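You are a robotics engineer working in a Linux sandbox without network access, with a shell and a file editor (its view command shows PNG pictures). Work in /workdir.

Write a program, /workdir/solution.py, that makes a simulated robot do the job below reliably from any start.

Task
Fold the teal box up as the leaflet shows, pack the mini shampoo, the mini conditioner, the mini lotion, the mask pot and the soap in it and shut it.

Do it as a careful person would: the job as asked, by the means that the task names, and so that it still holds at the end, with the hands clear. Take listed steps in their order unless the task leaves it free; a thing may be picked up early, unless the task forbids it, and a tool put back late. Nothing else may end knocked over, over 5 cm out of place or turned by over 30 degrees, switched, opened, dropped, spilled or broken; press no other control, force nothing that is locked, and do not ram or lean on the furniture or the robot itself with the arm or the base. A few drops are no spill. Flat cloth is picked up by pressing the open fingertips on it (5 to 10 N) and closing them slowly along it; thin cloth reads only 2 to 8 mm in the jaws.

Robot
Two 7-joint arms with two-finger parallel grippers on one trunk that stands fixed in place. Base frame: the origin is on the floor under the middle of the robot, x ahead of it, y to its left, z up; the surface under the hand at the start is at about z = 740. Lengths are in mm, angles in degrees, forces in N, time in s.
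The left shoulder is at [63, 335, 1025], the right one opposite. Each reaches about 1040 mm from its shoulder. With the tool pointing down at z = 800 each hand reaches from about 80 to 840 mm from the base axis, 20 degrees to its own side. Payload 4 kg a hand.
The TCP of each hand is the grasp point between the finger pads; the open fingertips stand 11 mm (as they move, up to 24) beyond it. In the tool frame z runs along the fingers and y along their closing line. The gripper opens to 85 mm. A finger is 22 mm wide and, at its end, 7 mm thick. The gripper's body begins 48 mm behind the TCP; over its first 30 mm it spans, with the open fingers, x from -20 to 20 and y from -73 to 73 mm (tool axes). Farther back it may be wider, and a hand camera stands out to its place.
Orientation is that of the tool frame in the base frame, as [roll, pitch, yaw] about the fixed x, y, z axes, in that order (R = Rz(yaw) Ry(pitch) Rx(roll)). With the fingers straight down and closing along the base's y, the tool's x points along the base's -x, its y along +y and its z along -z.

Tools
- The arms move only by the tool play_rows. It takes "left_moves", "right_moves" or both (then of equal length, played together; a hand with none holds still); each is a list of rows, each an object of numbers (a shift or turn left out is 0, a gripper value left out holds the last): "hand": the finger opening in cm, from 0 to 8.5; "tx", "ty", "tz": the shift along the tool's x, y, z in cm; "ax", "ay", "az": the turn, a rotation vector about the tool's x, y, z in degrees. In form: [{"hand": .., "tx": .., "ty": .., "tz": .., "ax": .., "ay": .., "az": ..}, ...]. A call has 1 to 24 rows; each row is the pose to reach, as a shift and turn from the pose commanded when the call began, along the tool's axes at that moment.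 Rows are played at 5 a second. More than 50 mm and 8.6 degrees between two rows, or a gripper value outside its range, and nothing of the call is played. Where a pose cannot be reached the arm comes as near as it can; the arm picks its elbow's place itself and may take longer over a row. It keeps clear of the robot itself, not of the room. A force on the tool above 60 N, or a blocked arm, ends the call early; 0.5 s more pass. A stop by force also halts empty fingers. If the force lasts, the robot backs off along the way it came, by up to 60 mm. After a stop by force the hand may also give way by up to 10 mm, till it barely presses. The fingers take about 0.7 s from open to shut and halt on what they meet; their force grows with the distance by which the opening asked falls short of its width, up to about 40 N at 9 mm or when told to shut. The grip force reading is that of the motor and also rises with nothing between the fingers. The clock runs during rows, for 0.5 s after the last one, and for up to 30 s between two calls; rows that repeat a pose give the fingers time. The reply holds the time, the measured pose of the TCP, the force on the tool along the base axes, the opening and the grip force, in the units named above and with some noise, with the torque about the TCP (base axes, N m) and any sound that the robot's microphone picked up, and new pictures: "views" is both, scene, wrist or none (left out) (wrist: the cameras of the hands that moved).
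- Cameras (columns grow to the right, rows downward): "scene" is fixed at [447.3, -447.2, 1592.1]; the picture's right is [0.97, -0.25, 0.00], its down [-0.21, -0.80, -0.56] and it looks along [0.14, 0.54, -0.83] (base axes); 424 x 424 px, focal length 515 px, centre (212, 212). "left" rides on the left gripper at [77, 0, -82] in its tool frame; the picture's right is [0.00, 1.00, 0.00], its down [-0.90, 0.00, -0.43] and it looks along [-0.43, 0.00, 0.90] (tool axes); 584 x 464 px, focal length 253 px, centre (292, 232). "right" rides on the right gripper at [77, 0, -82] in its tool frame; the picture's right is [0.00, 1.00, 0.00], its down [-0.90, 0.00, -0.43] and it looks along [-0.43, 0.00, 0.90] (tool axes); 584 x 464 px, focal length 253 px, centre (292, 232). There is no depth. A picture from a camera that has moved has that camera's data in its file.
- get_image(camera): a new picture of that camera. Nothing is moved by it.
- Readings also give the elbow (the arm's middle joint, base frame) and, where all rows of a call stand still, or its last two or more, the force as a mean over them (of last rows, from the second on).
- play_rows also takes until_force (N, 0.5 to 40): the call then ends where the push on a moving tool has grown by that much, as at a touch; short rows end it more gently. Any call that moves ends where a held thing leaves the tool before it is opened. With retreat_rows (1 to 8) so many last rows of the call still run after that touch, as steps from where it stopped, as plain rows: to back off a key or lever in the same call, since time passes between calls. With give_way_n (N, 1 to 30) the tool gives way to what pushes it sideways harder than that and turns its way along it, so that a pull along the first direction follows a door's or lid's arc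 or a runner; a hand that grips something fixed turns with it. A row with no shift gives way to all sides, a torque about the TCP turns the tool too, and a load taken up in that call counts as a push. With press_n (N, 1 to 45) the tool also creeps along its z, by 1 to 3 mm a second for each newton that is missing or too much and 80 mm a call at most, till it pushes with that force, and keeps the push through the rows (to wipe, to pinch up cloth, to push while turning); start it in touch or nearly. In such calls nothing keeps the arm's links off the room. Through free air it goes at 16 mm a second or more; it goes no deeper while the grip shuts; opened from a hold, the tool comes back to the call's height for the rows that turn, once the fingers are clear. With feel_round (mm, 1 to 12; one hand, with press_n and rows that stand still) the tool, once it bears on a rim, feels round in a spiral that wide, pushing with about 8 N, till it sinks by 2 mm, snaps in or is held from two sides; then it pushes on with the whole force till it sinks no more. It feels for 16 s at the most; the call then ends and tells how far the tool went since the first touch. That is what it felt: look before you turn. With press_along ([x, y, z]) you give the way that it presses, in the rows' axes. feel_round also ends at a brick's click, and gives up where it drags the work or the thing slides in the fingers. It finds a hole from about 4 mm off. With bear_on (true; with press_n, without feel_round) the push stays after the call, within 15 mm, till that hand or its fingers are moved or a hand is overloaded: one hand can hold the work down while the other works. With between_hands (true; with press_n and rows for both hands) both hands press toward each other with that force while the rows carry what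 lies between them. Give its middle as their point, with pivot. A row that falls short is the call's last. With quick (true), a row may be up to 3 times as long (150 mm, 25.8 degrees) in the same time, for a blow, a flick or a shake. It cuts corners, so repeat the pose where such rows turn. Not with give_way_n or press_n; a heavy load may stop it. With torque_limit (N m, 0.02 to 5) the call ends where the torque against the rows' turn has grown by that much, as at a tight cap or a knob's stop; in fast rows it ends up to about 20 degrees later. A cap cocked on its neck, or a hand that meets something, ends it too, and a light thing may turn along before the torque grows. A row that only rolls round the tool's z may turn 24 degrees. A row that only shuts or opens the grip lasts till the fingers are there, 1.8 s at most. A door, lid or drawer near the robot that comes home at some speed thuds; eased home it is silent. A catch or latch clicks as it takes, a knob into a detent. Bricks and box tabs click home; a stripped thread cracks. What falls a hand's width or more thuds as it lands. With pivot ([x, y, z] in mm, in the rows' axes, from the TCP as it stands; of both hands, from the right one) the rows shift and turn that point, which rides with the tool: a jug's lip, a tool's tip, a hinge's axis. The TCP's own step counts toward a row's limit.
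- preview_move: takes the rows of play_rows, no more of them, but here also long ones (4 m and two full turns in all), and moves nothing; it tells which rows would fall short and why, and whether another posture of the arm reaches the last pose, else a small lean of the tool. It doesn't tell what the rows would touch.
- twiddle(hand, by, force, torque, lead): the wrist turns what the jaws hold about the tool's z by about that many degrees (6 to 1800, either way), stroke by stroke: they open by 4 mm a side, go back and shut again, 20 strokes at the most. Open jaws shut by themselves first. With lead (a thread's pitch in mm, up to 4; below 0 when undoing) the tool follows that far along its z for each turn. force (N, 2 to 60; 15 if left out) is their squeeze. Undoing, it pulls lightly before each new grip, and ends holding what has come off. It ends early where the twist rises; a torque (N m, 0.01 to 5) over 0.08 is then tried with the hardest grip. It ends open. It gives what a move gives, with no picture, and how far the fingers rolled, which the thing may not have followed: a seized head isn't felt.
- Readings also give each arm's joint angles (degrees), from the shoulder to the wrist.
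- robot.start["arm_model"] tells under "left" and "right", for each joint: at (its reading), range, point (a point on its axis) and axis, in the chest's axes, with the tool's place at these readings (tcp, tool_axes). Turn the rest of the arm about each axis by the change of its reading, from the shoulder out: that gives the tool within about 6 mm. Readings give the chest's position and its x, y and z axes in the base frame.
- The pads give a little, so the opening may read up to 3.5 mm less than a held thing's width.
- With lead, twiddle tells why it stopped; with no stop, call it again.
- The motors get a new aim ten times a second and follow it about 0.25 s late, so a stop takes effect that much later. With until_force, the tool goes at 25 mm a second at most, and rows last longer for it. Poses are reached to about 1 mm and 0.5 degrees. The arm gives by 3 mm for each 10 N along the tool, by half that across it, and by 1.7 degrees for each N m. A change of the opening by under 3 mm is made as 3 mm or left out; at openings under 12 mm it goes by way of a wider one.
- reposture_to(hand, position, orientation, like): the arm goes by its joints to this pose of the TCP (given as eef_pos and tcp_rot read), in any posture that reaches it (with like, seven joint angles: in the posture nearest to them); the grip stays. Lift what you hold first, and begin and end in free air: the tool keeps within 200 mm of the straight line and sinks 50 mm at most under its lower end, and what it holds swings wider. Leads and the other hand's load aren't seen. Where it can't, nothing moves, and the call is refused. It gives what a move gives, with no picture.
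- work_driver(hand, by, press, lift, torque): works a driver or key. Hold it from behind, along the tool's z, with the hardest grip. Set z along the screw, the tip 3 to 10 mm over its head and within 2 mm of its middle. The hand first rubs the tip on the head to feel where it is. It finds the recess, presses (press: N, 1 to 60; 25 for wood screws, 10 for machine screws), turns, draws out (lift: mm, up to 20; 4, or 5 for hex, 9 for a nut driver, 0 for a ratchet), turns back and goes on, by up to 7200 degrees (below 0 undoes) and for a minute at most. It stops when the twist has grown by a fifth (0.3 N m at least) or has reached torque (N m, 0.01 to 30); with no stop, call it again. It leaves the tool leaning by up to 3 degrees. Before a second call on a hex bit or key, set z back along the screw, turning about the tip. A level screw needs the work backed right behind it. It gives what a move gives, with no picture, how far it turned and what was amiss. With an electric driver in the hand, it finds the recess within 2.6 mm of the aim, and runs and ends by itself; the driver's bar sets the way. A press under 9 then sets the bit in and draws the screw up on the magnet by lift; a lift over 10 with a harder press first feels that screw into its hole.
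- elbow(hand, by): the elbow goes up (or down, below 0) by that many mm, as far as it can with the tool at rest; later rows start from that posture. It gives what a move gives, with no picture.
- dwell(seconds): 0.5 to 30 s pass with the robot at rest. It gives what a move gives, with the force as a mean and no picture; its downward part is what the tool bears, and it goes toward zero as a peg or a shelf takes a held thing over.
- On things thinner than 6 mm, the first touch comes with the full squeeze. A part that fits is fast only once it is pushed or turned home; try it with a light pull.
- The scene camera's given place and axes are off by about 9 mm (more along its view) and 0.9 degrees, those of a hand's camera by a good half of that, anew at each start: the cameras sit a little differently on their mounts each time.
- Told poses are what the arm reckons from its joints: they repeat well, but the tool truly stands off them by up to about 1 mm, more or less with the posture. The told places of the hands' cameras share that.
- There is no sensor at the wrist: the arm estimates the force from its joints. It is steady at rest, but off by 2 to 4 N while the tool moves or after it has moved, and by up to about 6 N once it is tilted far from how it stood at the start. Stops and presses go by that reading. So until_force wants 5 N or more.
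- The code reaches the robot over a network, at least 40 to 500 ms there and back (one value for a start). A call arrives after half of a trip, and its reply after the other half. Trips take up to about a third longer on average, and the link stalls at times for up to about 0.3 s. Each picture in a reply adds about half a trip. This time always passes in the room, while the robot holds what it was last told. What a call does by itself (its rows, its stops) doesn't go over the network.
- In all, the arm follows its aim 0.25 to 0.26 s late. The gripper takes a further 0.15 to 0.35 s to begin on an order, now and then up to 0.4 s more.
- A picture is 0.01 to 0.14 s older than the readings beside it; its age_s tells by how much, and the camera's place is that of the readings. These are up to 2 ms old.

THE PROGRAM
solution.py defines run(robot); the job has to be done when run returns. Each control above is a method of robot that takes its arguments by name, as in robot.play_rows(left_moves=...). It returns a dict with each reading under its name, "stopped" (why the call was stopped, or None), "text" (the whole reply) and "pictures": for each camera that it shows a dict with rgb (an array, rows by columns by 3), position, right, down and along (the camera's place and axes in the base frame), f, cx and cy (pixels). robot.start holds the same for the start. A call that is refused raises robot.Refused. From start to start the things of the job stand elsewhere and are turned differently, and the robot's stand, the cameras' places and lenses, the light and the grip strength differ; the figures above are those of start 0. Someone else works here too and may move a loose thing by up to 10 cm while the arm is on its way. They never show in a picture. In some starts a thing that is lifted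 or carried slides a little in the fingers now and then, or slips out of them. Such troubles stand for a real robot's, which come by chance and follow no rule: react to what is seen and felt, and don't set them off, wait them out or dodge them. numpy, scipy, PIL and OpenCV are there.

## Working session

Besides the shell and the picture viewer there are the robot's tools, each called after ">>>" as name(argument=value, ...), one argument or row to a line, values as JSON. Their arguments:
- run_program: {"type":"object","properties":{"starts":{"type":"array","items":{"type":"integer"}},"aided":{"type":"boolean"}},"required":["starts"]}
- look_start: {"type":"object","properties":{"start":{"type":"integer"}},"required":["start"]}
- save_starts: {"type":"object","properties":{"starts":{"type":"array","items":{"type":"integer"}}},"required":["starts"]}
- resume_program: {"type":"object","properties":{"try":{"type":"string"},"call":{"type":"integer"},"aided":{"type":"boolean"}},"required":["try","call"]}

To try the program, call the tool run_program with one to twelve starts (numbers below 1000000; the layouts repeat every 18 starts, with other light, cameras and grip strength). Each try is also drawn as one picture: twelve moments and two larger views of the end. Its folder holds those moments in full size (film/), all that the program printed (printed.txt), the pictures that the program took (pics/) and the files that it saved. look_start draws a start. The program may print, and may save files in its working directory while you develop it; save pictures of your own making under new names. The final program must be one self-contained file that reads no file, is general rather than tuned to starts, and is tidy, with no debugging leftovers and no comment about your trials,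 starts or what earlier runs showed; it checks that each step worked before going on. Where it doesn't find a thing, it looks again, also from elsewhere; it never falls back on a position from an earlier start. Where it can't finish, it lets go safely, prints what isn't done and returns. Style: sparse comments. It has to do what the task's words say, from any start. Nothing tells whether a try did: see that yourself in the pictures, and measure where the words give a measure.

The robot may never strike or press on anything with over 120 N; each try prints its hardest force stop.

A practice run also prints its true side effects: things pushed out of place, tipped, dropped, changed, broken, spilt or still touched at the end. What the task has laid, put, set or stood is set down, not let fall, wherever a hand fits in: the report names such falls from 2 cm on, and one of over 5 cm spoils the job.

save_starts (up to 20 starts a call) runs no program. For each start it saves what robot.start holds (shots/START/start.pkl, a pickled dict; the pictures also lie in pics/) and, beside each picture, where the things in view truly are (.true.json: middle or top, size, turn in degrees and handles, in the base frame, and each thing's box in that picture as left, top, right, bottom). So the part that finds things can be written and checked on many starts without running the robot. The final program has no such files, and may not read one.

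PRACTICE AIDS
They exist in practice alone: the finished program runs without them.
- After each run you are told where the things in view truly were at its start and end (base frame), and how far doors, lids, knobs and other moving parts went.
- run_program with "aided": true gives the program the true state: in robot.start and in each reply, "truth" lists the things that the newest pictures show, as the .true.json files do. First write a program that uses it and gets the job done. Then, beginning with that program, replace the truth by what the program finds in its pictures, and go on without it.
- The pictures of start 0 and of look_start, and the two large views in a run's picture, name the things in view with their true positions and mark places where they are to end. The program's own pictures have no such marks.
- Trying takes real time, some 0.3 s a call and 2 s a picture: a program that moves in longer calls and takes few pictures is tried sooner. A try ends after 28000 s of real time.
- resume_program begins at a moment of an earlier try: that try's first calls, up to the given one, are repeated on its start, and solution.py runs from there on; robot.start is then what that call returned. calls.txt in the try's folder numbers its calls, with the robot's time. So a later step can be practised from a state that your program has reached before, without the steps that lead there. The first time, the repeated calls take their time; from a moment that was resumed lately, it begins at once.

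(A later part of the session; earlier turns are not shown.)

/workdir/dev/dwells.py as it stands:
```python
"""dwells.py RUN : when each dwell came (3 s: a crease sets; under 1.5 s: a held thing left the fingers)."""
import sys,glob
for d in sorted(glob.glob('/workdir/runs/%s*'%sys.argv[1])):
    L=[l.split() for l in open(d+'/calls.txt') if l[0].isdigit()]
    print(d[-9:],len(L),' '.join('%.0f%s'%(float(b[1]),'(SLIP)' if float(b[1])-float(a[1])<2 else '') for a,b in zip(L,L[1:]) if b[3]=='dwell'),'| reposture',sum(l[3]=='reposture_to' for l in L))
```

>>> run_program(
  starts=[111,112,114,115,116,117,118,119,120,121,122,123],
)

```text
start 111: the program ran to its end; ended at 1016 s after 544 calls; force stops 0; side effects: none; picture: runs/066_start111/film.png
truly, at the start (base frame, mm): teal box middle [483.0, 66.0, 741.0], turned -176.0 degrees; mini shampoo middle [650.0, 284.0, 750.0], turned 154.0 degrees; teal box inside top [483.0, 64.0, 743.0], turned -176.0 degrees; mini conditioner middle [540.0, 395.0, 750.0], turned -102.0 degrees; mini lotion middle [620.0, -359.0, 750.0], turned 45.0 degrees; mask pot middle [378.0, 289.0, 751.0], turned 25.0 degrees; soap middle [411.0, -378.0, 750.0], turned -98.0 degrees; teal box inner wall middle [471.0, 225.0, 741.0], turned to -0.0 degrees (shut 90.0, open 0.0); teal box right lid wing middle [368.0, -146.0, 741.0], turned to 0.0 degrees (shut 90.0, open 0.0); teal box wall top middle [473.0, 196.0, 741.0], turned to -0.0 degrees (shut 90.0, open 0.0); teal box lid middle [498.0, -133.0, 741.0], turned to 0.0 degrees (shut 90.0, open 0.0); teal box lid flap middle [506.0, -225.0, 741.0], turned to 0.0 degrees (shut 90.0, open 0.0); teal box front wall middle [475.0, 168.0, 741.0], turned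 to -0.0 degrees (shut 90.0, open 0.0); teal box right back ear middle [349.0, -47.0, 741.0], turned to 0.0 degrees (shut 90.0, open 0.0); teal box back wall middle [491.0, -36.0, 741.0], turned to -0.0 degrees (shut 90.0, open 0.0); teal box right front ear middle [334.0, 157.0, 741.0], turned to -0.0 degrees (shut 90.0, open 0.0)
truly, at the end (base frame, mm): teal box inside top [454.0, 88.0, 743.0], turned -180.0 degrees; teal box wall top middle [454.0, 163.0, 793.0], turned to 88.7 degrees (shut 90.0, open 0.0); teal box front wall middle [454.0, 167.0, 767.0], turned to 89.4 degrees (shut 90.0, open 0.0); teal box inner wall middle [454.0, 160.0, 768.0], turned to 90.5 degrees (shut 90.0, open 0.0); teal box lid flap middle [454.0, 155.0, 769.0], turned to 86.6 degrees (shut 90.0, open 0.0); teal box lid middle [454.0, 83.0, 792.0], turned to 93.2 degrees (shut 90.0, open 0.0); teal box right lid wing middle [343.0, 85.0, 772.0], turned to 91.9 degrees (shut 90.0, open 0.0); teal box right side middle [338.0, 89.0, 767.0], turned to 89.4 degrees (shut 90.0, open 0.0); teal box left lid wing middle [567.0, 86.0, 772.0], turned to 89.5 degrees (shut 90.0, open 0.0); teal box left side middle [571.0, 90.0, 767.0], turned to 89.4 degrees (shut 90.0, open 0.0); teal box back wall middle [455.0, 12.0, 767.0], turned to 87.6 degrees (shut 90.0, open 0.0)
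truly, parts that move: teal box inner wall turns from 90 (shut) to 0 (open) degrees: -0 at the start, -0 to 137.5 on the way, 90.5 at the end; teal box right lid wing turns from 90 (shut) to 0 (open) degrees: 0 at the start, 0 to 161.4 on the way, 91.9 at the end; teal box wall top turns from 90 (shut) to 0 (open) degrees: -0 at the start, -0.1 to 91.1 on the way, 88.7 at the end; teal box lid turns from 90 (shut) to 0 (open) degrees: 0 at the start, -0.1 to 93.2 on the way, 93.2 at the end; teal box lid flap turns from 90 (shut) to 0 (open) degrees: 0 at the start, 0 to 113 on the way, 86.6 at the end; teal box front wall turns from 90 (shut) to 0 (open) degrees: -0 at the start, -0.2 to 90.5 on the way, 89.4 at the end; teal box right back ear turns from 90 (shut) to 0 (open) degrees: 0 at the start, -71.6 to 155.4 on the way, 89.4 at the end; teal box back wall turns from 90 (shut) to 0 (open) degrees: -0 at the start, -0.6 to 90.5 on the way, 87.6 at the end
The box is folded, packed and shut.

start 112: the program ran to its end; ended at 947 s after 556 calls; force stops 0; side effects: none; picture: runs/066_start112/film.png
truly, at the start (base frame, mm): teal box middle [385.0, 49.0, 741.0], turned -163.0 degrees; mini shampoo middle [445.0, 374.0, 750.0], turned -159.0 degrees; teal box inside top [385.0, 47.0, 743.0], turned -163.0 degrees; mini conditioner middle [588.0, 270.0, 750.0], turned 1.0 degrees; mini lotion middle [532.0, -327.0, 750.0], turned 83.0 degrees; mask pot middle [362.0, 288.0, 751.0], turned -165.0 degrees; soap middle [661.0, -344.0, 750.0], turned 39.0 degrees; teal box left lid wing middle [571.0, -105.0, 741.0], turned to 0.0 degrees (shut 90.0, open 0.0); teal box lid middle [445.0, -141.0, 741.0], turned to 0.0 degrees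 (shut 90.0, open 0.0); teal box left back ear middle [551.0, -6.0, 741.0], turned to 0.0 degrees (shut 90.0, open 0.0); teal box lid flap middle [472.0, -230.0, 741.0], turned to 0.0 degrees (shut 90.0, open 0.0); teal box back wall middle [415.0, -49.0, 741.0], turned to -0.0 degrees (shut 90.0, open 0.0); leaflet middle [774.0, -63.0, 873.0], turned -92.0 degrees; teal box left side middle [520.0, 92.0, 741.0], turned to 0.0 degrees (shut 90.0, open 0.0); teal box right lid wing middle [320.0, -184.0, 741.0], turned to 0.0 degrees (shut 90.0, open 0.0); teal box left front ear middle [490.0, 189.0, 741.0], turned to -0.0 degrees (shut 90.0, open 0.0)
truly, at the end (base frame, mm): teal box middle [428.0, 87.0, 741.0], turned -180.0 degrees; teal box wall top middle [428.0, 161.0, 793.0], turned to 88.3 degrees (shut 90.0, open 0.0); teal box front wall middle [428.0, 164.0, 767.0], turned to 89.4 degrees (shut 90.0, open 0.0); teal box lid flap middle [428.0, 153.0, 769.0], turned to 86.5 degrees (shut 90.0, open 0.0); teal box lid middle [428.0, 80.0, 792.0], turned to 93.2 degrees (shut 90.0, open 0.0); teal box left lid wing middle [540.0, 84.0, 772.0], turned to 89.5 degrees (shut 90.0, open 0.0); teal box left side middle [545.0, 88.0, 767.0], turned to 89.4 degrees (shut 90.0, open 0.0); teal box right side middle [312.0, 87.0, 767.0], turned to 90.0 degrees (shut 90.0, open 0.0); teal box back wall middle [428.0, 10.0, 767.0], turned to 87.6 degrees (shut 90.0, open 0.0)
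truly, parts that move: teal box left lid wing turns from 90 (shut) to 0 (open) degrees: 0 at the start, 0 to 157.8 on the way, 89.5 at the end; teal box lid turns from 90 (shut) to 0 (open) degrees: 0 at the start, -0.1 to 93.2 on the way, 93.2 at the end; teal box left back ear turns from 90 (shut) to 0 (open) degrees: 0 at the start, -68.8 to 157.2 on the way, 89.5 at the end; teal box lid flap turns from 90 (shut) to 0 (open) degrees: 0 at the start, 0 to 112.7 on the way, 86.5 at the end; teal box back wall turns from 90 (shut) to 0 (open) degrees: -0 at the start, -0.2 to 90.5 on the way, 87.6 at the end; teal box left side turns from 90 (shut) to 0 (open) degrees: 0 at the start, 0 to 158.1 on the way, 89.4 at the end; teal box right lid wing turns from 90 (shut) to 0 (open) degrees: 0 at the start, 0 to 161.2 on the way, 91.6 at the end; teal box left front ear turns from 90 (shut) to 0 (open) degrees: -0 at the start, -68.8 to 164 on the way, 89.6 at the end
The box is folded, packed and shut.

start 114: the program ran to its end; ended at 874 s after 549 calls; force stops 0; side effects: none; picture: runs/066_start114/film.png
truly, at the start (base frame, mm): teal box middle [553.0, -65.0, 741.0], turned -167.0 degrees; mini shampoo middle [615.0, 395.0, 750.0], turned -18.0 degrees; teal box inside top [553.0, -67.0, 743.0], turned -167.0 degrees; mini conditioner middle [672.0, 193.0, 750.0], turned 98.0 degrees; mini lotion middle [701.0, -430.0, 750.0], turned -105.0 degrees; mask pot middle [581.0, 236.0, 751.0], turned 105.0 degrees; soap middle [594.0, -500.0, 750.0], turned 0.0 degrees; teal box right lid wing middle [469.0, -292.0, 741.0], turned to 0.0 degrees (shut 90.0, open 0.0); teal box right back ear middle [437.0, -196.0, 741.0], turned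 to 0.0 degrees (shut 90.0, open 0.0); teal box lid middle [597.0, -260.0, 741.0], turned to 0.0 degrees (shut 90.0, open 0.0); teal box back wall middle [575.0, -165.0, 741.0], turned to -0.0 degrees (shut 90.0, open 0.0); teal box inner wall middle [517.0, 90.0, 741.0], turned to -0.0 degrees (shut 90.0, open 0.0); teal box lid flap middle [617.0, -350.0, 741.0], turned to 0.0 degrees (shut 90.0, open 0.0); teal box wall top middle [524.0, 62.0, 741.0], turned to -0.0 degrees (shut 90.0, open 0.0); teal box right side middle [414.0, -97.0, 741.0], turned to 0.0 degrees (shut 90.0, open 0.0); teal box front wall middle [530.0, 34.0, 741.0], turned to -0.0 degrees (shut 90.0, open 0.0)
truly, at the end (base frame, mm): teal box inside top [459.0, 75.0, 743.0], turned -180.0 degrees; teal box wall top middle [459.0, 150.0, 793.0], turned to 88.1 degrees (shut 90.0, open 0.0); teal box front wall middle [459.0, 153.0, 767.0], turned to 89.4 degrees (shut 90.0, open 0.0); teal box lid flap middle [459.0, 142.0, 770.0], turned to 86.7 degrees (shut 90.0, open 0.0); teal box lid middle [459.0, 69.0, 792.0], turned to 93.1 degrees (shut 90.0, open 0.0); teal box right side middle [342.0, 76.0, 767.0], turned to 89.4 degrees (shut 90.0, open 0.0); teal box left lid wing middle [571.0, 73.0, 772.0], turned to 90.1 degrees (shut 90.0, open 0.0); teal box left side middle [576.0, 77.0, 767.0], turned to 89.4 degrees (shut 90.0, open 0.0); teal box back wall middle [459.0, -1.0, 767.0], turned to 87.6 degrees (shut 90.0, open 0.0)
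truly, parts that move: teal box right lid wing turns from 90 (shut) to 0 (open) degrees: 0 at the start, 0 to 160.1 on the way, 90.5 at the end; teal box right back ear turns from 90 (shut) to 0 (open) degrees: 0 at the start, -72.1 to 156.5 on the way, 89.4 at the end; teal box lid turns from 90 (shut) to 0 (open) degrees: 0 at the start, -0.2 to 93.1 on the way, 93.1 at the end; teal box back wall turns from 90 (shut) to 0 (open) degrees: -0 at the start, -0.2 to 90.5 on the way, 87.6 at the end; teal box inner wall turns from 90 (shut) to 0 (open) degrees: -0 at the start, -0 to 136.6 on the way, 91.1 at the end; teal box lid flap turns from 90 (shut) to 0 (open) degrees: 0 at the start, 0 to 112.9 on the way, 86.7 at the end; teal box wall top turns from 90 (shut) to 0 (open) degrees: -0 at the start, -0.1 to 90.3 on the way, 88.1 at the end; teal box right side turns from 90 (shut) to 0 (open) degrees: 0 at the start, -0.5 to 159.1 on the way, 89.4 at the end
The box is folded, packed and shut.

start 115: the program ran to its end; ended at 892 s after 550 calls; force stops 0; side effects: none; picture: runs/066_start115/film.png
truly, at the start (base frame, mm): teal box middle [602.0, 86.0, 741.0], turned -174.0 degrees; mini shampoo middle [544.0, 311.0, 750.0], turned -93.0 degrees; teal box inside top [602.0, 84.0, 743.0], turned -174.0 degrees; mini conditioner middle [653.0, 415.0, 750.0], turned -55.0 degrees; mini lotion middle [623.0, -310.0, 750.0], turned 102.0 degrees; mask pot middle [501.0, 393.0, 751.0], turned 110.0 degrees; soap middle [357.0, -328.0, 750.0], turned -131.0 degrees; teal box right lid wing middle [492.0, -129.0, 741.0], turned to 0.0 degrees (shut 90.0, open 0.0); teal box lid middle [622.0, -112.0, 741.0], turned to 0.0 degrees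 (shut 90.0, open 0.0); teal box right back ear middle [471.0, -29.0, 741.0], turned to 0.0 degrees (shut 90.0, open 0.0); teal box back wall middle [612.0, -16.0, 741.0], turned to -0.0 degrees (shut 90.0, open 0.0); teal box lid flap middle [631.0, -205.0, 741.0], turned to 0.0 degrees (shut 90.0, open 0.0); teal box right side middle [461.0, 72.0, 741.0], turned to 0.0 degrees (shut 90.0, open 0.0); teal box left lid wing middle [753.0, -102.0, 741.0], turned to 0.0 degrees (shut 90.0, open 0.0); teal box right front ear middle [451.0, 174.0, 741.0], turned to -0.0 degrees (shut 90.0, open 0.0); teal box inner wall middle [587.0, 245.0, 741.0], turned to -0.0 degrees (shut 90.0, open 0.0)
truly, at the end (base frame, mm): teal box inside top [485.0, 77.0, 743.0], turned -180.0 degrees; teal box wall top middle [485.0, 152.0, 793.0], turned to 87.5 degrees (shut 90.0, open 0.0); teal box front wall middle [485.0, 156.0, 767.0], turned to 89.4 degrees (shut 90.0, open 0.0); teal box inner wall middle [485.0, 149.0, 768.0], turned to 91.6 degrees (shut 90.0, open 0.0); teal box lid flap middle [485.0, 144.0, 769.0], turned to 86.3 degrees (shut 90.0, open 0.0); teal box lid middle [485.0, 72.0, 791.0], turned to 93.4 degrees (shut 90.0, open 0.0); teal box right lid wing middle [374.0, 74.0, 772.0], turned to 90.4 degrees (shut 90.0, open 0.0); teal box right side middle [369.0, 78.0, 767.0], turned to 89.4 degrees (shut 90.0, open 0.0); teal box left side middle [602.0, 79.0, 767.0], turned to 89.4 degrees (shut 90.0, open 0.0); teal box back wall middle [486.0, 1.0, 767.0], turned to 87.6 degrees (shut 90.0, open 0.0)
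truly, parts that move: teal box right lid wing turns from 90 (shut) to 0 (open) degrees: 0 at the start, 0 to 159.7 on the way, 90.4 at the end; teal box lid turns from 90 (shut) to 0 (open) degrees: 0 at the start, -0.1 to 93.4 on the way, 93.4 at the end; teal box right back ear turns from 90 (shut) to 0 (open) degrees: 0 at the start, -69.3 to 155.7 on the way, 89.5 at the end; teal box back wall turns from 90 (shut) to 0 (open) degrees: -0 at the start, -0.2 to 90.5 on the way, 87.6 at the end; teal box lid flap turns from 90 (shut) to 0 (open) degrees: 0 at the start, 0 to 110.7 on the way, 86.3 at the end; teal box right side turns from 90 (shut) to 0 (open) degrees: 0 at the start, 0 to 158.2 on the way, 89.4 at the end; teal box left lid wing turns from 90 (shut) to 0 (open) degrees: 0 at the start, 0 to 156.8 on the way, 88.7 at the end; teal box right front ear turns from 90 (shut) to 0 (open) degrees: -0 at the start, -69.3 to 164.2 on the way, 89.6 at the end
The box is folded, packed and shut.

start 116: the program ran to its end; ended at 879 s after 544 calls; force stops 1, the hardest at 60 N; side effects: none; picture: runs/066_start116/film.png
truly, at the start (base frame, mm): teal box middle [466.0, 74.0, 741.0], turned 177.0 degrees; mini shampoo middle [488.0, 313.0, 750.0], turned 100.0 degrees; teal box inside top [466.0, 72.0, 743.0], turned 177.0 degrees; mini conditioner middle [642.0, 406.0, 750.0], turned 118.0 degrees; mini lotion middle [642.0, -330.0, 750.0], turned 2.0 degrees; mask pot middle [451.0, 391.0, 751.0], turned 144.0 degrees; soap middle [347.0, -370.0, 750.0], turned -76.0 degrees; teal box left lid wing middle [587.0, -135.0, 741.0], turned to 0.0 degrees (shut 90.0, open 0.0); teal box lid middle [456.0, -125.0, 741.0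], turned to 0.0 degrees (shut 90.0, open 0.0); teal box left back ear middle [603.0, -35.0, 741.0], turned to 0.0 degrees (shut 90.0, open 0.0); teal box back wall middle [461.0, -29.0, 741.0], turned to -0.0 degrees (shut 90.0, open 0.0); teal box lid flap middle [451.0, -218.0, 741.0], turned to 0.0 degrees (shut 90.0, open 0.0); teal box left side middle [608.0, 66.0, 741.0], turned to 0.0 degrees (shut 90.0, open 0.0); teal box right lid wing middle [324.0, -122.0, 741.0], turned to 0.0 degrees (shut 90.0, open 0.0); teal box inner wall middle [474.0, 233.0, 741.0], turned to -0.0 degrees (shut 90.0, open 0.0); teal box wall top middle [473.0, 205.0, 741.0], turned to -0.0 degrees (shut 90.0, open 0.0)
truly, at the end (base frame, mm): teal box inside top [450.0, 86.0, 743.0], turned -180.0 degrees; teal box wall top middle [450.0, 161.0, 793.0], turned to 89.2 degrees (shut 90.0, open 0.0); teal box front wall middle [450.0, 164.0, 767.0], turned to 89.4 degrees (shut 90.0, open 0.0); teal box lid flap middle [450.0, 153.0, 769.0], turned to 86.3 degrees (shut 90.0, open 0.0); teal box lid middle [450.0, 81.0, 791.0], turned to 93.5 degrees (shut 90.0, open 0.0); teal box right lid wing middle [338.0, 83.0, 772.0], turned to 90.7 degrees (shut 90.0, open 0.0); teal box right side middle [333.0, 87.0, 767.0], turned to 89.5 degrees (shut 90.0, open 0.0); teal box left lid wing middle [562.0, 84.0, 772.0], turned to 89.6 degrees (shut 90.0, open 0.0); teal box left side middle [567.0, 88.0, 767.0], turned to 90.2 degrees (shut 90.0, open 0.0); teal box back wall middle [451.0, 10.0, 767.0], turned to 87.6 degrees (shut 90.0, open 0.0)
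truly, parts that move: teal box left lid wing turns from 90 (shut) to 0 (open) degrees: 0 at the start, 0 to 158.6 on the way, 89.6 at the end; teal box lid turns from 90 (shut) to 0 (open) degrees: 0 at the start, -0.2 to 93.5 on the way, 93.5 at the end; teal box left back ear turns from 90 (shut) to 0 (open) degrees: 0 at the start, -74.1 to 157.8 on the way, 89.5 at the end; teal box back wall turns from 90 (shut) to 0 (open) degrees: -0 at the start, -0.5 to 90.5 on the way, 87.6 at the end; teal box lid flap turns from 90 (shut) to 0 (open) degrees: 0 at the start, 0 to 113 on the way, 86.3 at the end; teal box left side turns from 90 (shut) to 0 (open) degrees: 0 at the start, 0 to 159.6 on the way, 90.2 at the end; teal box right lid wing turns from 90 (shut) to 0 (open) degrees: 0 at the start, 0 to 160.9 on the way, 90.7 at the end; teal box inner wall turns from 90 (shut) to 0 (open) degrees: -0 at the start, -0 to 136.8 on the way, 90 at the end
The box is folded, packed and shut.

start 117: the program ran to its end; ended at 858 s after 545 calls; force stops 0; side effects: none; picture: runs/066_start117/film.png
truly, at the start (base frame, mm): teal box middle [579.0, 30.0, 741.0], turned -161.0 degrees; mini shampoo middle [506.0, 268.0, 750.0], turned -94.0 degrees; teal box inside top [580.0, 28.0, 743.0], turned -161.0 degrees; mini conditioner middle [552.0, 385.0, 750.0], turned 96.0 degrees; mini lotion middle [751.0, -378.0, 750.0], turned -104.0 degrees; mask pot middle [418.0, 234.0, 751.0], turned 169.0 degrees; soap middle [587.0, -502.0, 750.0], turned 87.0 degrees; teal box right lid wing middle [520.0, -204.0, 741.0], turned to 0.0 degrees (shut 90.0, open 0.0); teal box right back ear middle [477.0, -112.0, 741.0], turned to 0.0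 degrees (shut 90.0, open 0.0); teal box lid middle [643.0, -159.0, 741.0], turned to 0.0 degrees (shut 90.0, open 0.0); teal box back wall middle [612.0, -67.0, 741.0], turned to -0.0 degrees (shut 90.0, open 0.0); teal box inner wall middle [528.0, 181.0, 741.0], turned to -0.0 degrees (shut 90.0, open 0.0); teal box wall top middle [537.0, 154.0, 741.0], turned to -0.0 degrees (shut 90.0, open 0.0); teal box right side middle [444.0, -16.0, 741.0], turned to 0.0 degrees (shut 90.0, open 0.0); teal box front wall middle [546.0, 127.0, 741.0], turned to -0.0 degrees (shut 90.0, open 0.0); teal box lid flap middle [673.0, -246.0, 741.0], turned to 0.0 degrees (shut 90.0, open 0.0)
truly, at the end (base frame, mm): teal box middle [460.0, 82.0, 741.0], turned -179.0 degrees; teal box inside top [460.0, 81.0, 743.0], turned -179.0 degrees; teal box wall top middle [459.0, 156.0, 793.0], turned to 88.1 degrees (shut 90.0, open 0.0); teal box front wall middle [459.0, 159.0, 767.0], turned to 89.4 degrees (shut 90.0, open 0.0); teal box lid flap middle [459.0, 148.0, 770.0], turned to 86.6 degrees (shut 90.0, open 0.0); teal box lid middle [460.0, 75.0, 792.0], turned to 93.1 degrees (shut 90.0, open 0.0); teal box right side middle [343.0, 81.0, 767.0], turned to 89.4 degrees (shut 90.0, open 0.0); teal box left lid wing middle [572.0, 80.0, 772.0], turned to 90.0 degrees (shut 90.0, open 0.0); teal box left side middle [576.0, 84.0, 767.0], turned to 89.4 degrees (shut 90.0, open 0.0); teal box back wall middle [460.0, 5.0, 767.0], turned to 87.6 degrees (shut 90.0, open 0.0)
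truly, parts that move: teal box right lid wing turns from 90 (shut) to 0 (open) degrees: 0 at the start, 0 to 161.2 on the way, 91 at the end; teal box right back ear turns from 90 (shut) to 0 (open) degrees: 0 at the start, -71.1 to 156.3 on the way, 89.5 at the end; teal box lid turns from 90 (shut) to 0 (open) degrees: 0 at the start, -0.1 to 93.1 on the way, 93.1 at the end; teal box back wall turns from 90 (shut) to 0 (open) degrees: -0 at the start, -0.2 to 90.5 on the way, 87.6 at the end; teal box inner wall turns from 90 (shut) to 0 (open) degrees: -0 at the start, -0 to 137 on the way, 91.1 at the end; teal box wall top turns from 90 (shut) to 0 (open) degrees: -0 at the start, -0.1 to 90 on the way, 88.1 at the end; teal box right side turns from 90 (shut) to 0 (open) degrees: 0 at the start, -0.2 to 158.8 on the way, 89.4 at the end; teal box front wall turns from 90 (shut) to 0 (open) degrees: -0 at the start, -0.2 to 90.5 on the way, 89.4 at the end
The box is folded, packed and shut.

start 118: the program ran to its end; ended at 1025 s after 547 calls; force stops 0; side effects: none; picture: runs/066_start118/film.png
truly, at the start (base frame, mm): teal box middle [371.0, 102.0, 741.0], turned 171.0 degrees; mini shampoo middle [636.0, 477.0, 750.0], turned -95.0 degrees; teal box inside top [371.0, 100.0, 743.0], turned 171.0 degrees; mini conditioner middle [581.0, 379.0, 750.0], turned 10.0 degrees; mini lotion middle [467.0, -278.0, 750.0], turned 34.0 degrees; mask pot middle [337.0, 432.0, 751.0], turned -65.0 degrees; soap middle [286.0, -272.0, 750.0], turned 126.0 degrees; teal box back wall middle [354.0, 1.0, 741.0], turned to -0.0 degrees (shut 90.0, open 0.0); teal box inner wall middle [397.0, 259.0, 741.0], turned to -0.0 degrees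 (shut 90.0, open 0.0); teal box lid middle [338.0, -95.0, 741.0], turned to 0.0 degrees (shut 90.0, open 0.0); teal box left back ear middle [494.0, -22.0, 741.0], turned to 0.0 degrees (shut 90.0, open 0.0); teal box wall top middle [392.0, 231.0, 741.0], turned to -0.0 degrees (shut 90.0, open 0.0); teal box left lid wing middle [468.0, -120.0, 741.0], turned to 0.0 degrees (shut 90.0, open 0.0); teal box left side middle [511.0, 78.0, 741.0], turned to 0.0 degrees (shut 90.0, open 0.0); teal box right back ear middle [214.0, 24.0, 741.0], turned to 0.0 degrees (shut 90.0, open 0.0); teal box right lid wing middle [208.0, -77.0, 741.0], turned to 0.0 degrees (shut 90.0, open 0.0)
truly, at the end (base frame, mm): teal box wall top middle [415.0, 159.0, 793.0], turned to 88.5 degrees (shut 90.0, open 0.0); teal box front wall middle [415.0, 162.0, 767.0], turned to 89.4 degrees (shut 90.0, open 0.0); teal box lid flap middle [415.0, 150.0, 769.0], turned to 86.4 degrees (shut 90.0, open 0.0); teal box lid middle [415.0, 78.0, 791.0], turned to 93.3 degrees (shut 90.0, open 0.0); teal box left lid wing middle [527.0, 81.0, 772.0], turned to 89.0 degrees (shut 90.0, open 0.0); teal box left side middle [532.0, 85.0, 767.0], turned to 89.4 degrees (shut 90.0, open 0.0); teal box right lid wing middle [303.0, 81.0, 772.0], turned to 91.9 degrees (shut 90.0, open 0.0); teal box right side middle [298.0, 85.0, 767.0], turned to 89.4 degrees (shut 90.0, open 0.0); teal box back wall middle [415.0, 7.0, 767.0], turned to 87.6 degrees (shut 90.0, open 0.0); leaflet middle [735.0, 82.0, 873.0], turned -99.0 degrees
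truly, parts that move: teal box back wall turns from 90 (shut) to 0 (open) degrees: -0 at the start, -0.4 to 90.5 on the way, 87.6 at the end; teal box inner wall turns from 90 (shut) to 0 (open) degrees: -0 at the start, -0 to 138.6 on the way, 90.7 at the end; teal box lid turns from 90 (shut) to 0 (open) degrees: 0 at the start, -1.8 to 93.3 on the way, 93.3 at the end; teal box left back ear turns from 90 (shut) to 0 (open) degrees: 0 at the start, -68.5 to 157.8 on the way, 89.5 at the end; teal box wall top turns from 90 (shut) to 0 (open) degrees: -0 at the start, -0.1 to 90.4 on the way, 88.5 at the end; teal box left lid wing turns from 90 (shut) to 0 (open) degrees: 0 at the start, 0 to 156.2 on the way, 89 at the end; teal box left side turns from 90 (shut) to 0 (open) degrees: 0 at the start, 0 to 158 on the way, 89.4 at the end; teal box right back ear turns from 90 (shut) to 0 (open) degrees: 0 at the start, -72.1 to 156.2 on the way, 89.4 at the end
The box is folded, packed and shut.

start 119: the program ran to its end; ended at 941 s after 568 calls; force stops 0; side effects: none; picture: runs/066_start119/film.png
truly, at the start (base frame, mm): teal box middle [548.0, 80.0, 741.0], turned 54.0 degrees; mini shampoo middle [696.0, 312.0, 750.0], turned -26.0 degrees; teal box inside top [547.0, 81.0, 743.0], turned 54.0 degrees; mini conditioner middle [757.0, 440.0, 750.0], turned -31.0 degrees; mini lotion middle [409.0, -190.0, 750.0], turned -81.0 degrees; mask pot middle [493.0, 453.0, 751.0], turned -177.0 degrees; soap middle [592.0, -184.0, 750.0], turned 112.0 degrees; teal box left side middle [464.0, -34.0, 741.0], turned to 0.0 degrees (shut 90.0, open 0.0); teal box left front ear middle [546.0, -95.0, 741.0], turned to -0.0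 degrees (shut 90.0, open 0.0); teal box left back ear middle [382.0, 26.0, 741.0], turned to 0.0 degrees (shut 90.0, open 0.0); teal box right lid wing middle [463.0, 306.0, 741.0], turned to 0.0 degrees (shut 90.0, open 0.0); teal box right back ear middle [551.0, 255.0, 741.0], turned to 0.0 degrees (shut 90.0, open 0.0); teal box front wall middle [631.0, 19.0, 741.0], turned to -0.0 degrees (shut 90.0, open 0.0); teal box wall top middle [654.0, 2.0, 741.0], turned to -0.0 degrees (shut 90.0, open 0.0); teal box back wall middle [466.0, 141.0, 741.0], turned to -0.0 degrees (shut 90.0, open 0.0); teal box left lid wing middle [307.0, 94.0, 741.0], turned to 0.0 degrees (shut 90.0, open 0.0)
truly, at the end (base frame, mm): teal box inside top [460.0, -77.0, 743.0], turned -1.0 degrees; teal box wall top middle [458.0, -153.0, 793.0], turned to 88.7 degrees (shut 90.0, open 0.0); teal box front wall middle [458.0, -156.0, 767.0], turned to 89.4 degrees (shut 90.0, open 0.0); teal box inner wall middle [458.0, -149.0, 768.0], turned to 90.5 degrees (shut 90.0, open 0.0); teal box lid flap middle [458.0, -144.0, 768.0], turned to 86.2 degrees (shut 90.0, open 0.0); teal box lid middle [460.0, -72.0, 791.0], turned to 93.5 degrees (shut 90.0, open 0.0); teal box left side middle [344.0, -77.0, 767.0], turned to 91.0 degrees (shut 90.0, open 0.0); teal box right lid wing middle [572.0, -77.0, 772.0], turned to 89.8 degrees (shut 90.0, open 0.0); teal box right side middle [576.0, -81.0, 767.0], turned to 89.4 degrees (shut 90.0, open 0.0); teal box back wall middle [461.0, -1.0, 767.0], turned to 87.6 degrees (shut 90.0, open 0.0)
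truly, parts that move: teal box left side turns from 90 (shut) to 0 (open) degrees: 0 at the start, -0.4 to 160.6 on the way, 91 at the end; teal box left front ear turns from 90 (shut) to 0 (open) degrees: -0 at the start, -77.4 to 160.6 on the way, 89.6 at the end; teal box left back ear turns from 90 (shut) to 0 (open) degrees: 0 at the start, -77.4 to 164.6 on the way, 89.5 at the end; teal box right lid wing turns from 90 (shut) to 0 (open) degrees: 0 at the start, 0 to 159.9 on the way, 89.8 at the end; teal box right back ear turns from 90 (shut) to 0 (open) degrees: 0 at the start, -68.7 to 158.4 on the way, 89.5 at the end; teal box front wall turns from 90 (shut) to 0 (open) degrees: -0 at the start, -0.2 to 90.5 on the way, 89.4 at the end; teal box wall top turns from 90 (shut) to 0 (open) degrees: -0 at the start, -0.2 to 91.2 on the way, 88.7 at the end; teal box back wall turns from 90 (shut) to 0 (open) degrees: -0 at the start, -0.3 to 90.5 on the way, 87.6 at the end
The box is folded, packed and shut.

start 120: the program ran to its end; ended at 945 s after 552 calls; force stops 0; side effects: none; picture: runs/066_start120/film.png
truly, at the start (base frame, mm): teal box middle [437.0, 0.0, 741.0], turned 149.0 degrees; mini shampoo middle [307.0, 234.0, 750.0], turned 142.0 degrees; teal box inside top [436.0, -1.0, 743.0], turned 149.0 degrees; mini conditioner middle [617.0, 216.0, 750.0], turned 96.0 degrees; mini lotion middle [511.0, -378.0, 750.0], turned 35.0 degrees; mask pot middle [565.0, 330.0, 751.0], turned 119.0 degrees; soap middle [495.0, -499.0, 750.0], turned -100.0 degrees; teal box left back ear middle [507.0, -160.0, 741.0], turned to 0.0 degrees (shut 90.0, open 0.0); teal box left lid wing middle [446.0, -241.0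, 741.0], turned to 0.0 degrees (shut 90.0, open 0.0); teal box left side middle [559.0, -73.0, 741.0], turned to 0.0 degrees (shut 90.0, open 0.0); teal box back wall middle [384.0, -88.0, 741.0], turned to -0.0 degrees (shut 90.0, open 0.0); teal box inner wall middle [518.0, 137.0, 741.0], turned to -0.0 degrees (shut 90.0, open 0.0); teal box lid middle [335.0, -171.0, 741.0], turned to -0.0 degrees (shut 90.0, open 0.0); teal box wall top middle [504.0, 113.0, 741.0], turned to -0.0 degrees (shut 90.0, open 0.0); teal box front wall middle [489.0, 88.0, 741.0], turned to -0.0 degrees (shut 90.0, open 0.0); teal box right front ear middle [367.0, 161.0, 741.0], turned to -0.0 degrees (shut 90.0, open 0.0)
truly, at the end (base frame, mm): teal box inside top [458.0, 91.0, 743.0], turned 178.0 degrees; teal box wall top middle [462.0, 166.0, 793.0], turned to 90.5 degrees (shut 90.0, open 0.0); teal box front wall middle [462.0, 169.0, 767.0], turned to 89.4 degrees (shut 90.0, open 0.0); teal box lid flap middle [461.0, 158.0, 769.0], turned to 86.4 degrees (shut 90.0, open 0.0); teal box lid middle [458.0, 85.0, 791.0], turned to 93.3 degrees (shut 90.0, open 0.0); teal box right side middle [342.0, 97.0, 767.0], turned to 89.5 degrees (shut 90.0, open 0.0); teal box left lid wing middle [570.0, 83.0, 772.0], turned to 88.8 degrees (shut 90.0, open 0.0); teal box left side middle [575.0, 87.0, 767.0], turned to 89.4 degrees (shut 90.0, open 0.0); teal box back wall middle [455.0, 15.0, 767.0], turned to 87.6 degrees (shut 90.0, open 0.0)
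truly, parts that move: teal box left back ear turns from 90 (shut) to 0 (open) degrees: 0 at the start, -70.1 to 155.9 on the way, 89.4 at the end; teal box left lid wing turns from 90 (shut) to 0 (open) degrees: 0 at the start, 0 to 156.6 on the way, 88.8 at the end; teal box left side turns from 90 (shut) to 0 (open) degrees: 0 at the start, 0 to 158.5 on the way, 89.4 at the end; teal box back wall turns from 90 (shut) to 0 (open) degrees: -0 at the start, -0.5 to 90.5 on the way, 87.6 at the end; teal box inner wall turns from 90 (shut) to 0 (open) degrees: -0 at the start, -0 to 137.1 on the way, 88.7 at the end; teal box lid turns from 90 (shut) to 0 (open) degrees: -0 at the start, -0.1 to 93.3 on the way, 93.3 at the end; teal box wall top turns from 90 (shut) to 0 (open) degrees: -0 at the start, -0.2 to 93 on the way, 90.5 at the end; teal box front wall turns from 90 (shut) to 0 (open) degrees: -0 at the start, -0.2 to 90.5 on the way, 89.4 at the end
The box is folded, packed and shut.

start 121: the program ran to its end; ended at 894 s after 551 calls; force stops 0; side effects: none; picture: runs/066_start121/film.png
truly, at the start (base frame, mm): teal box middle [481.0, 81.0, 741.0], turned 170.0 degrees; mini shampoo middle [652.0, 458.0, 750.0], turned 122.0 degrees; teal box inside top [481.0, 79.0, 743.0], turned 170.0 degrees; mini conditioner middle [334.0, 356.0, 750.0], turned -27.0 degrees; mini lotion middle [648.0, -232.0, 750.0], turned 31.0 degrees; mask pot middle [442.0, 463.0, 751.0], turned 176.0 degrees; soap middle [471.0, -303.0, 750.0], turned 49.0 degrees; teal box left lid wing middle [574.0, -142.0, 741.0], turned to 0.0 degrees (shut 90.0, open 0.0); teal box left back ear middle [603.0, -44.0, 741.0], turned to 0.0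 degrees (shut 90.0, open 0.0); teal box lid middle [445.0, -115.0, 741.0], turned to 0.0 degrees (shut 90.0, open 0.0); teal box back wall middle [463.0, -20.0, 741.0], turned to -0.0 degrees (shut 90.0, open 0.0); teal box inner wall middle [510.0, 238.0, 741.0], turned to -0.0 degrees (shut 90.0, open 0.0); teal box wall top middle [505.0, 210.0, 741.0], turned to -0.0 degrees (shut 90.0, open 0.0); teal box lid flap middle [429.0, -206.0, 741.0], turned to 0.0 degrees (shut 90.0, open 0.0); teal box left side middle [621.0, 56.0, 741.0], turned to 0.0 degrees (shut 90.0, open 0.0); teal box front wall middle [499.0, 182.0, 741.0], turned to -0.0 degrees (shut 90.0, open 0.0)
truly, at the end (base frame, mm): teal box inside top [488.0, 85.0, 743.0], turned -179.0 degrees; teal box wall top middle [488.0, 160.0, 793.0], turned to 88.4 degrees (shut 90.0, open 0.0); teal box front wall middle [488.0, 163.0, 767.0], turned to 89.4 degrees (shut 90.0, open 0.0); teal box inner wall middle [488.0, 156.0, 768.0], turned to 90.8 degrees (shut 90.0, open 0.0); teal box lid flap middle [488.0, 152.0, 769.0], turned to 86.3 degrees (shut 90.0, open 0.0); teal box lid middle [488.0, 80.0, 791.0], turned to 93.5 degrees (shut 90.0, open 0.0); teal box right lid wing middle [377.0, 81.0, 772.0], turned to 92.0 degrees (shut 90.0, open 0.0); teal box right side middle [372.0, 85.0, 767.0], turned to 89.4 degrees (shut 90.0, open 0.0); teal box back wall middle [489.0, 9.0, 767.0], turned to 87.6 degrees (shut 90.0, open 0.0)
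truly, parts that move: teal box left lid wing turns from 90 (shut) to 0 (open) degrees: 0 at the start, 0 to 159.1 on the way, 89.9 at the end; teal box left back ear turns from 90 (shut) to 0 (open) degrees: 0 at the start, -66.4 to 157.3 on the way, 89.4 at the end; teal box lid turns from 90 (shut) to 0 (open) degrees: 0 at the start, -3.9 to 93.5 on the way, 93.5 at the end; teal box back wall turns from 90 (shut) to 0 (open) degrees: -0 at the start, -0.3 to 90.5 on the way, 87.6 at the end; teal box inner wall turns from 90 (shut) to 0 (open) degrees: -0 at the start, -0 to 136.8 on the way, 90.8 at the end; teal box wall top turns from 90 (shut) to 0 (open) degrees: -0 at the start, -0.1 to 90.1 on the way, 88.4 at the end; teal box lid flap turns from 90 (shut) to 0 (open) degrees: 0 at the start, 0 to 112.7 on the way, 86.3 at the end; teal box left side turns from 90 (shut) to 0 (open) degrees: 0 at the start, 0 to 157.6 on the way, 89.2 at the end
The box is folded, packed and shut.

start 122: the program ran to its end; ended at 938 s after 588 calls; force stops 0; side effects: none; picture: runs/066_start122/film.png
truly, at the start (base frame, mm): teal box middle [645.0, 68.0, 741.0], turned 167.0 degrees; mini shampoo middle [459.0, 281.0, 750.0], turned 106.0 degrees; teal box inside top [645.0, 67.0, 743.0], turned 167.0 degrees; mini conditioner middle [774.0, 294.0, 750.0], turned 74.0 degrees; mini lotion middle [695.0, -360.0, 750.0], turned 49.0 degrees; mask pot middle [620.0, 355.0, 751.0], turned 5.0 degrees; soap middle [540.0, -349.0, 750.0], turned 80.0 degrees; teal box right front ear middle [529.0, 199.0, 741.0], turned to -0.0 degrees (shut 90.0, open 0.0); teal box inner wall middle [680.0, 224.0, 741.0], turned to -0.0 degrees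 (shut 90.0, open 0.0); teal box wall top middle [674.0, 196.0, 741.0], turned to -0.0 degrees (shut 90.0, open 0.0); teal box front wall middle [668.0, 168.0, 741.0], turned to -0.0 degrees (shut 90.0, open 0.0); teal box right lid wing middle [473.0, -101.0, 741.0], turned to 0.0 degrees (shut 90.0, open 0.0); teal box right side middle [506.0, 99.0, 741.0], turned to 0.0 degrees (shut 90.0, open 0.0); teal box right back ear middle [484.0, 0.0, 741.0], turned to 0.0 degrees (shut 90.0, open 0.0); teal box lid flap middle [582.0, -217.0, 741.0], turned to 0.0 degrees (shut 90.0, open 0.0); teal box lid middle [602.0, -126.0, 741.0], turned to 0.0 degrees (shut 90.0, open 0.0)
truly, at the end (base frame, mm): teal box inside top [515.0, 76.0, 743.0], turned 178.0 degrees; teal box wall top middle [518.0, 151.0, 793.0], turned to 89.0 degrees (shut 90.0, open 0.0); teal box front wall middle [518.0, 154.0, 767.0], turned to 89.4 degrees (shut 90.0, open 0.0); teal box lid flap middle [517.0, 143.0, 768.0], turned to 86.1 degrees (shut 90.0, open 0.0); teal box right side middle [398.0, 82.0, 767.0], turned to 89.5 degrees (shut 90.0, open 0.0); teal box right lid wing middle [403.0, 78.0, 771.0], turned to 91.8 degrees (shut 90.0, open 0.0); teal box lid middle [515.0, 71.0, 791.0], turned to 93.7 degrees (shut 90.0, open 0.0); teal box left side middle [631.0, 73.0, 767.0], turned to 90.4 degrees (shut 90.0, open 0.0); teal box back wall middle [512.0, 0.0, 767.0], turned to 87.6 degrees (shut 90.0, open 0.0)
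truly, parts that move: teal box right front ear turns from 90 (shut) to 0 (open) degrees: -0 at the start, -71 to 162 on the way, 89.6 at the end; teal box inner wall turns from 90 (shut) to 0 (open) degrees: -0 at the start, -0 to 136.6 on the way, 90.2 at the end; teal box wall top turns from 90 (shut) to 0 (open) degrees: -0 at the start, -0.2 to 91.4 on the way, 89 at the end; teal box front wall turns from 90 (shut) to 0 (open) degrees: -0 at the start, -0.2 to 90.6 on the way, 89.4 at the end; teal box right lid wing turns from 90 (shut) to 0 (open) degrees: 0 at the start, 0 to 162.8 on the way, 91.8 at the end; teal box right side turns from 90 (shut) to 0 (open) degrees: 0 at the start, 0 to 158.7 on the way, 89.5 at the end; teal box right back ear turns from 90 (shut) to 0 (open) degrees: 0 at the start, -70.9 to 156 on the way, 89.5 at the end; teal box lid flap turns from 90 (shut) to 0 (open) degrees: 0 at the start, 0 to 111.9 on the way, 86.1 at the end
The box is folded, packed and shut.

start 123: the program ran to its end; ended at 1024 s after 576 calls; force stops 0; side effects: none; picture: runs/066_start123/film.png
truly, at the start (base frame, mm): teal box middle [467.0, 4.0, 741.0], turned 171.0 degrees; mini shampoo middle [490.0, 259.0, 750.0], turned 160.0 degrees; teal box inside top [467.0, 2.0, 743.0], turned 171.0 degrees; mini conditioner middle [589.0, 248.0, 750.0], turned -102.0 degrees; mini lotion middle [713.0, -424.0, 750.0], turned 31.0 degrees; mask pot middle [339.0, 216.0, 751.0], turned -103.0 degrees; soap middle [482.0, -406.0, 750.0], turned -176.0 degrees; teal box left lid wing middle [567.0, -216.0, 741.0], turned to 0.0 degrees (shut 90.0, open 0.0); teal box lid middle [437.0, -193.0, 741.0], turned to 0.0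 degrees (shut 90.0, open 0.0); teal box back wall middle [452.0, -97.0, 741.0], turned to -0.0 degrees (shut 90.0, open 0.0); teal box left back ear middle [592.0, -118.0, 741.0], turned to 0.0 degrees (shut 90.0, open 0.0); teal box lid flap middle [423.0, -285.0, 741.0], turned to 0.0 degrees (shut 90.0, open 0.0); teal box left side middle [608.0, -18.0, 741.0], turned to 0.0 degrees (shut 90.0, open 0.0); teal box right lid wing middle [307.0, -177.0, 741.0], turned to 0.0 degrees (shut 90.0, open 0.0); teal box right back ear middle [311.0, -76.0, 741.0], turned to 0.0 degrees (shut 90.0, open 0.0); teal box inner wall middle [491.0, 161.0, 741.0], turned to -0.0 degrees (shut 90.0, open 0.0)
truly, at the end (base frame, mm): teal box inside top [458.0, 87.0, 743.0], turned 180.0 degrees; teal box wall top middle [459.0, 163.0, 793.0], turned to 88.8 degrees (shut 90.0, open 0.0); teal box front wall middle [459.0, 166.0, 767.0], turned to 89.4 degrees (shut 90.0, open 0.0); teal box lid flap middle [459.0, 154.0, 768.0], turned to 86.2 degrees (shut 90.0, open 0.0); teal box lid middle [458.0, 82.0, 791.0], turned to 93.5 degrees (shut 90.0, open 0.0); teal box right lid wing middle [347.0, 86.0, 772.0], turned to 90.2 degrees (shut 90.0, open 0.0); teal box right side middle [342.0, 90.0, 767.0], turned to 90.3 degrees (shut 90.0, open 0.0); teal box left lid wing middle [571.0, 84.0, 772.0], turned to 89.5 degrees (shut 90.0, open 0.0); teal box left side middle [575.0, 88.0, 767.0], turned to 90.3 degrees (shut 90.0, open 0.0); teal box back wall middle [458.0, 11.0, 767.0], turned to 87.6 degrees (shut 90.0, open 0.0)
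truly, parts that move: teal box left lid wing turns from 90 (shut) to 0 (open) degrees: 0 at the start, 0 to 157.9 on the way, 89.5 at the end; teal box lid turns from 90 (shut) to 0 (open) degrees: 0 at the start, -0.1 to 93.5 on the way, 93.5 at the end; teal box back wall turns from 90 (shut) to 0 (open) degrees: -0 at the start, -1.3 to 90.5 on the way, 87.6 at the end; teal box left back ear turns from 90 (shut) to 0 (open) degrees: 0 at the start, -73.8 to 153 on the way, 89.5 at the end; teal box lid flap turns from 90 (shut) to 0 (open) degrees: 0 at the start, 0 to 111.6 on the way, 86.2 at the end; teal box left side turns from 90 (shut) to 0 (open) degrees: 0 at the start, 0 to 159.5 on the way, 90.3 at the end; teal box right lid wing turns from 90 (shut) to 0 (open) degrees: 0 at the start, 0 to 159.1 on the way, 90.2 at the end; teal box right back ear turns from 90 (shut) to 0 (open) degrees: 0 at the start, -72.9 to 158.7 on the way, 89.5 at the end
The box is folded, packed and shut.
```

```bash
cd /workdir/dev; python3 dwells.py 066; cat insides.py; python3 insides.py 066
```

```text
_start111 544 159 205 242 263 302 326 367 403 531 576 622 664 694 986 1008 | reposture 4
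_start112 556 151 194 228 247 282 304 341 374 486 529 572 612 637 920 941 | reposture 4
_start114 549 142 183 215 235 264 283 318 350 457 498 537 574 598 848 868 | reposture 4
_start115 550 139 181 197 230 249 285 305 343 376 479 518 558 594 619 864 886 | reposture 4
_start116 544 117 158 174 206 224 238 268 290 326 357 465 505 544 581 607 855 874 | reposture 4
_start117 545 138 179 213 233 263 282 317 349 454 494 531 567 593 834 852 | reposture 4
_start118 547 182 229 266 290 331 352 393 431 556 602 644 687 712 997 1018 | reposture 4
_start119 568 176 192 234 268 288 324 344 380 412 522 564 602 640 666 917 936 | reposture 4
_start120 552 171 216 251 270 305 327 366 401 517 558 598 635 661 918 938 | reposture 4
_start121 551 145 187 223 242 274 293 330 363 476 516 556 594 620 869 888 | reposture 4
_start122 588 152 194 211 244 265 299 321 356 391 499 540 580 616 641 910 930 | reposture 4
_start123 576 198 245 262 297 318 355 376 414 449 573 618 660 700 725 995 1017 | reposture 4
"""insides.py RUN : the last two pictures looking into each box before it is shut."""
import sys,glob,json,cv2,os,numpy as np
ims=[]
for d in sorted(glob.glob('/workdir/runs/%s*'%sys.argv[1])):
    files=[f for f in sorted(glob.glob(d+'/pics/*.png')) if 'scene' not in f]
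    best=None
    for f in files:
        j=json.load(open(f[:-3]+'json')); p=np.array(j['position']); a=np.array(j['along'])
        if a[0]<-0.35 and abs(a[1])<0.1 and abs(p[2]-(740+135+11+82))<8: best=f
    im=cv2.imread(best)[0:330,92:492].copy()
    cv2.putText(im,d.split('start')[1]+' '+os.path.basename(best),(5,20),0,0.6,(0,0,255),2); ims.append(im)
while len(ims)%4: ims.append(ims[0]*0)
cv2.imwrite('/workdir/pics/v.png',np.vstack([np.hstack(ims[k:k+4]) for k in range(0,len(ims),4)]))
```

View /workdir/pics/v.png

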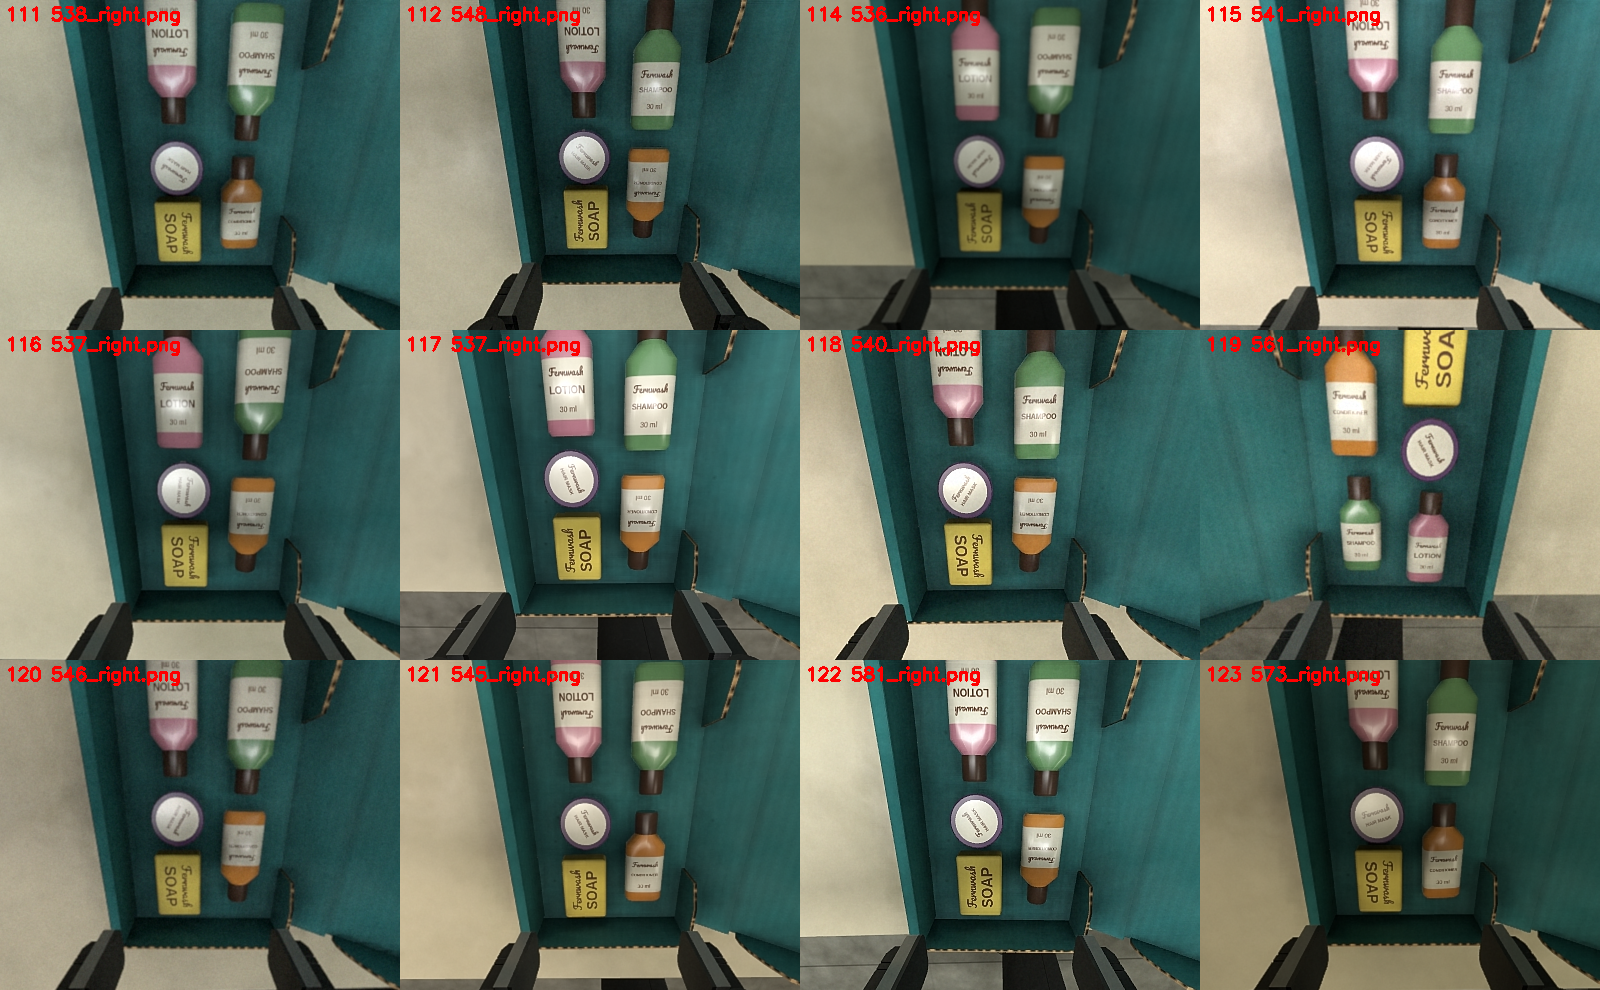

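```bash
cd /workdir/dev; cat moved.py; python3 moved.py 066; grep -n "force\|stop" ../runs/066_start116/calls.txt | head
```

```text
"""moved.py RUN : first film frame in red, last in cyan; what stayed put is grey."""
import sys,glob,cv2,numpy as np
ims=[]
for d in sorted(glob.glob('/workdir/runs/%s*'%sys.argv[1])):
    fs=sorted(glob.glob(d+'/film/*.png')); a,b=[cv2.imread(f,0)[:,120:520] for f in (fs[0],fs[-1])]
    im=np.dstack([b,b,a]); cv2.putText(im,d.split('start')[1],(5,20),0,0.7,(0,255,255),2); ims.append(im)
while len(ims)%4: ims.append(ims[0]*0)
cv2.imwrite('/workdir/pics/v.png',np.vstack([np.hstack(ims[k:k+4]) for k in range(0,len(ims),4)]))
```

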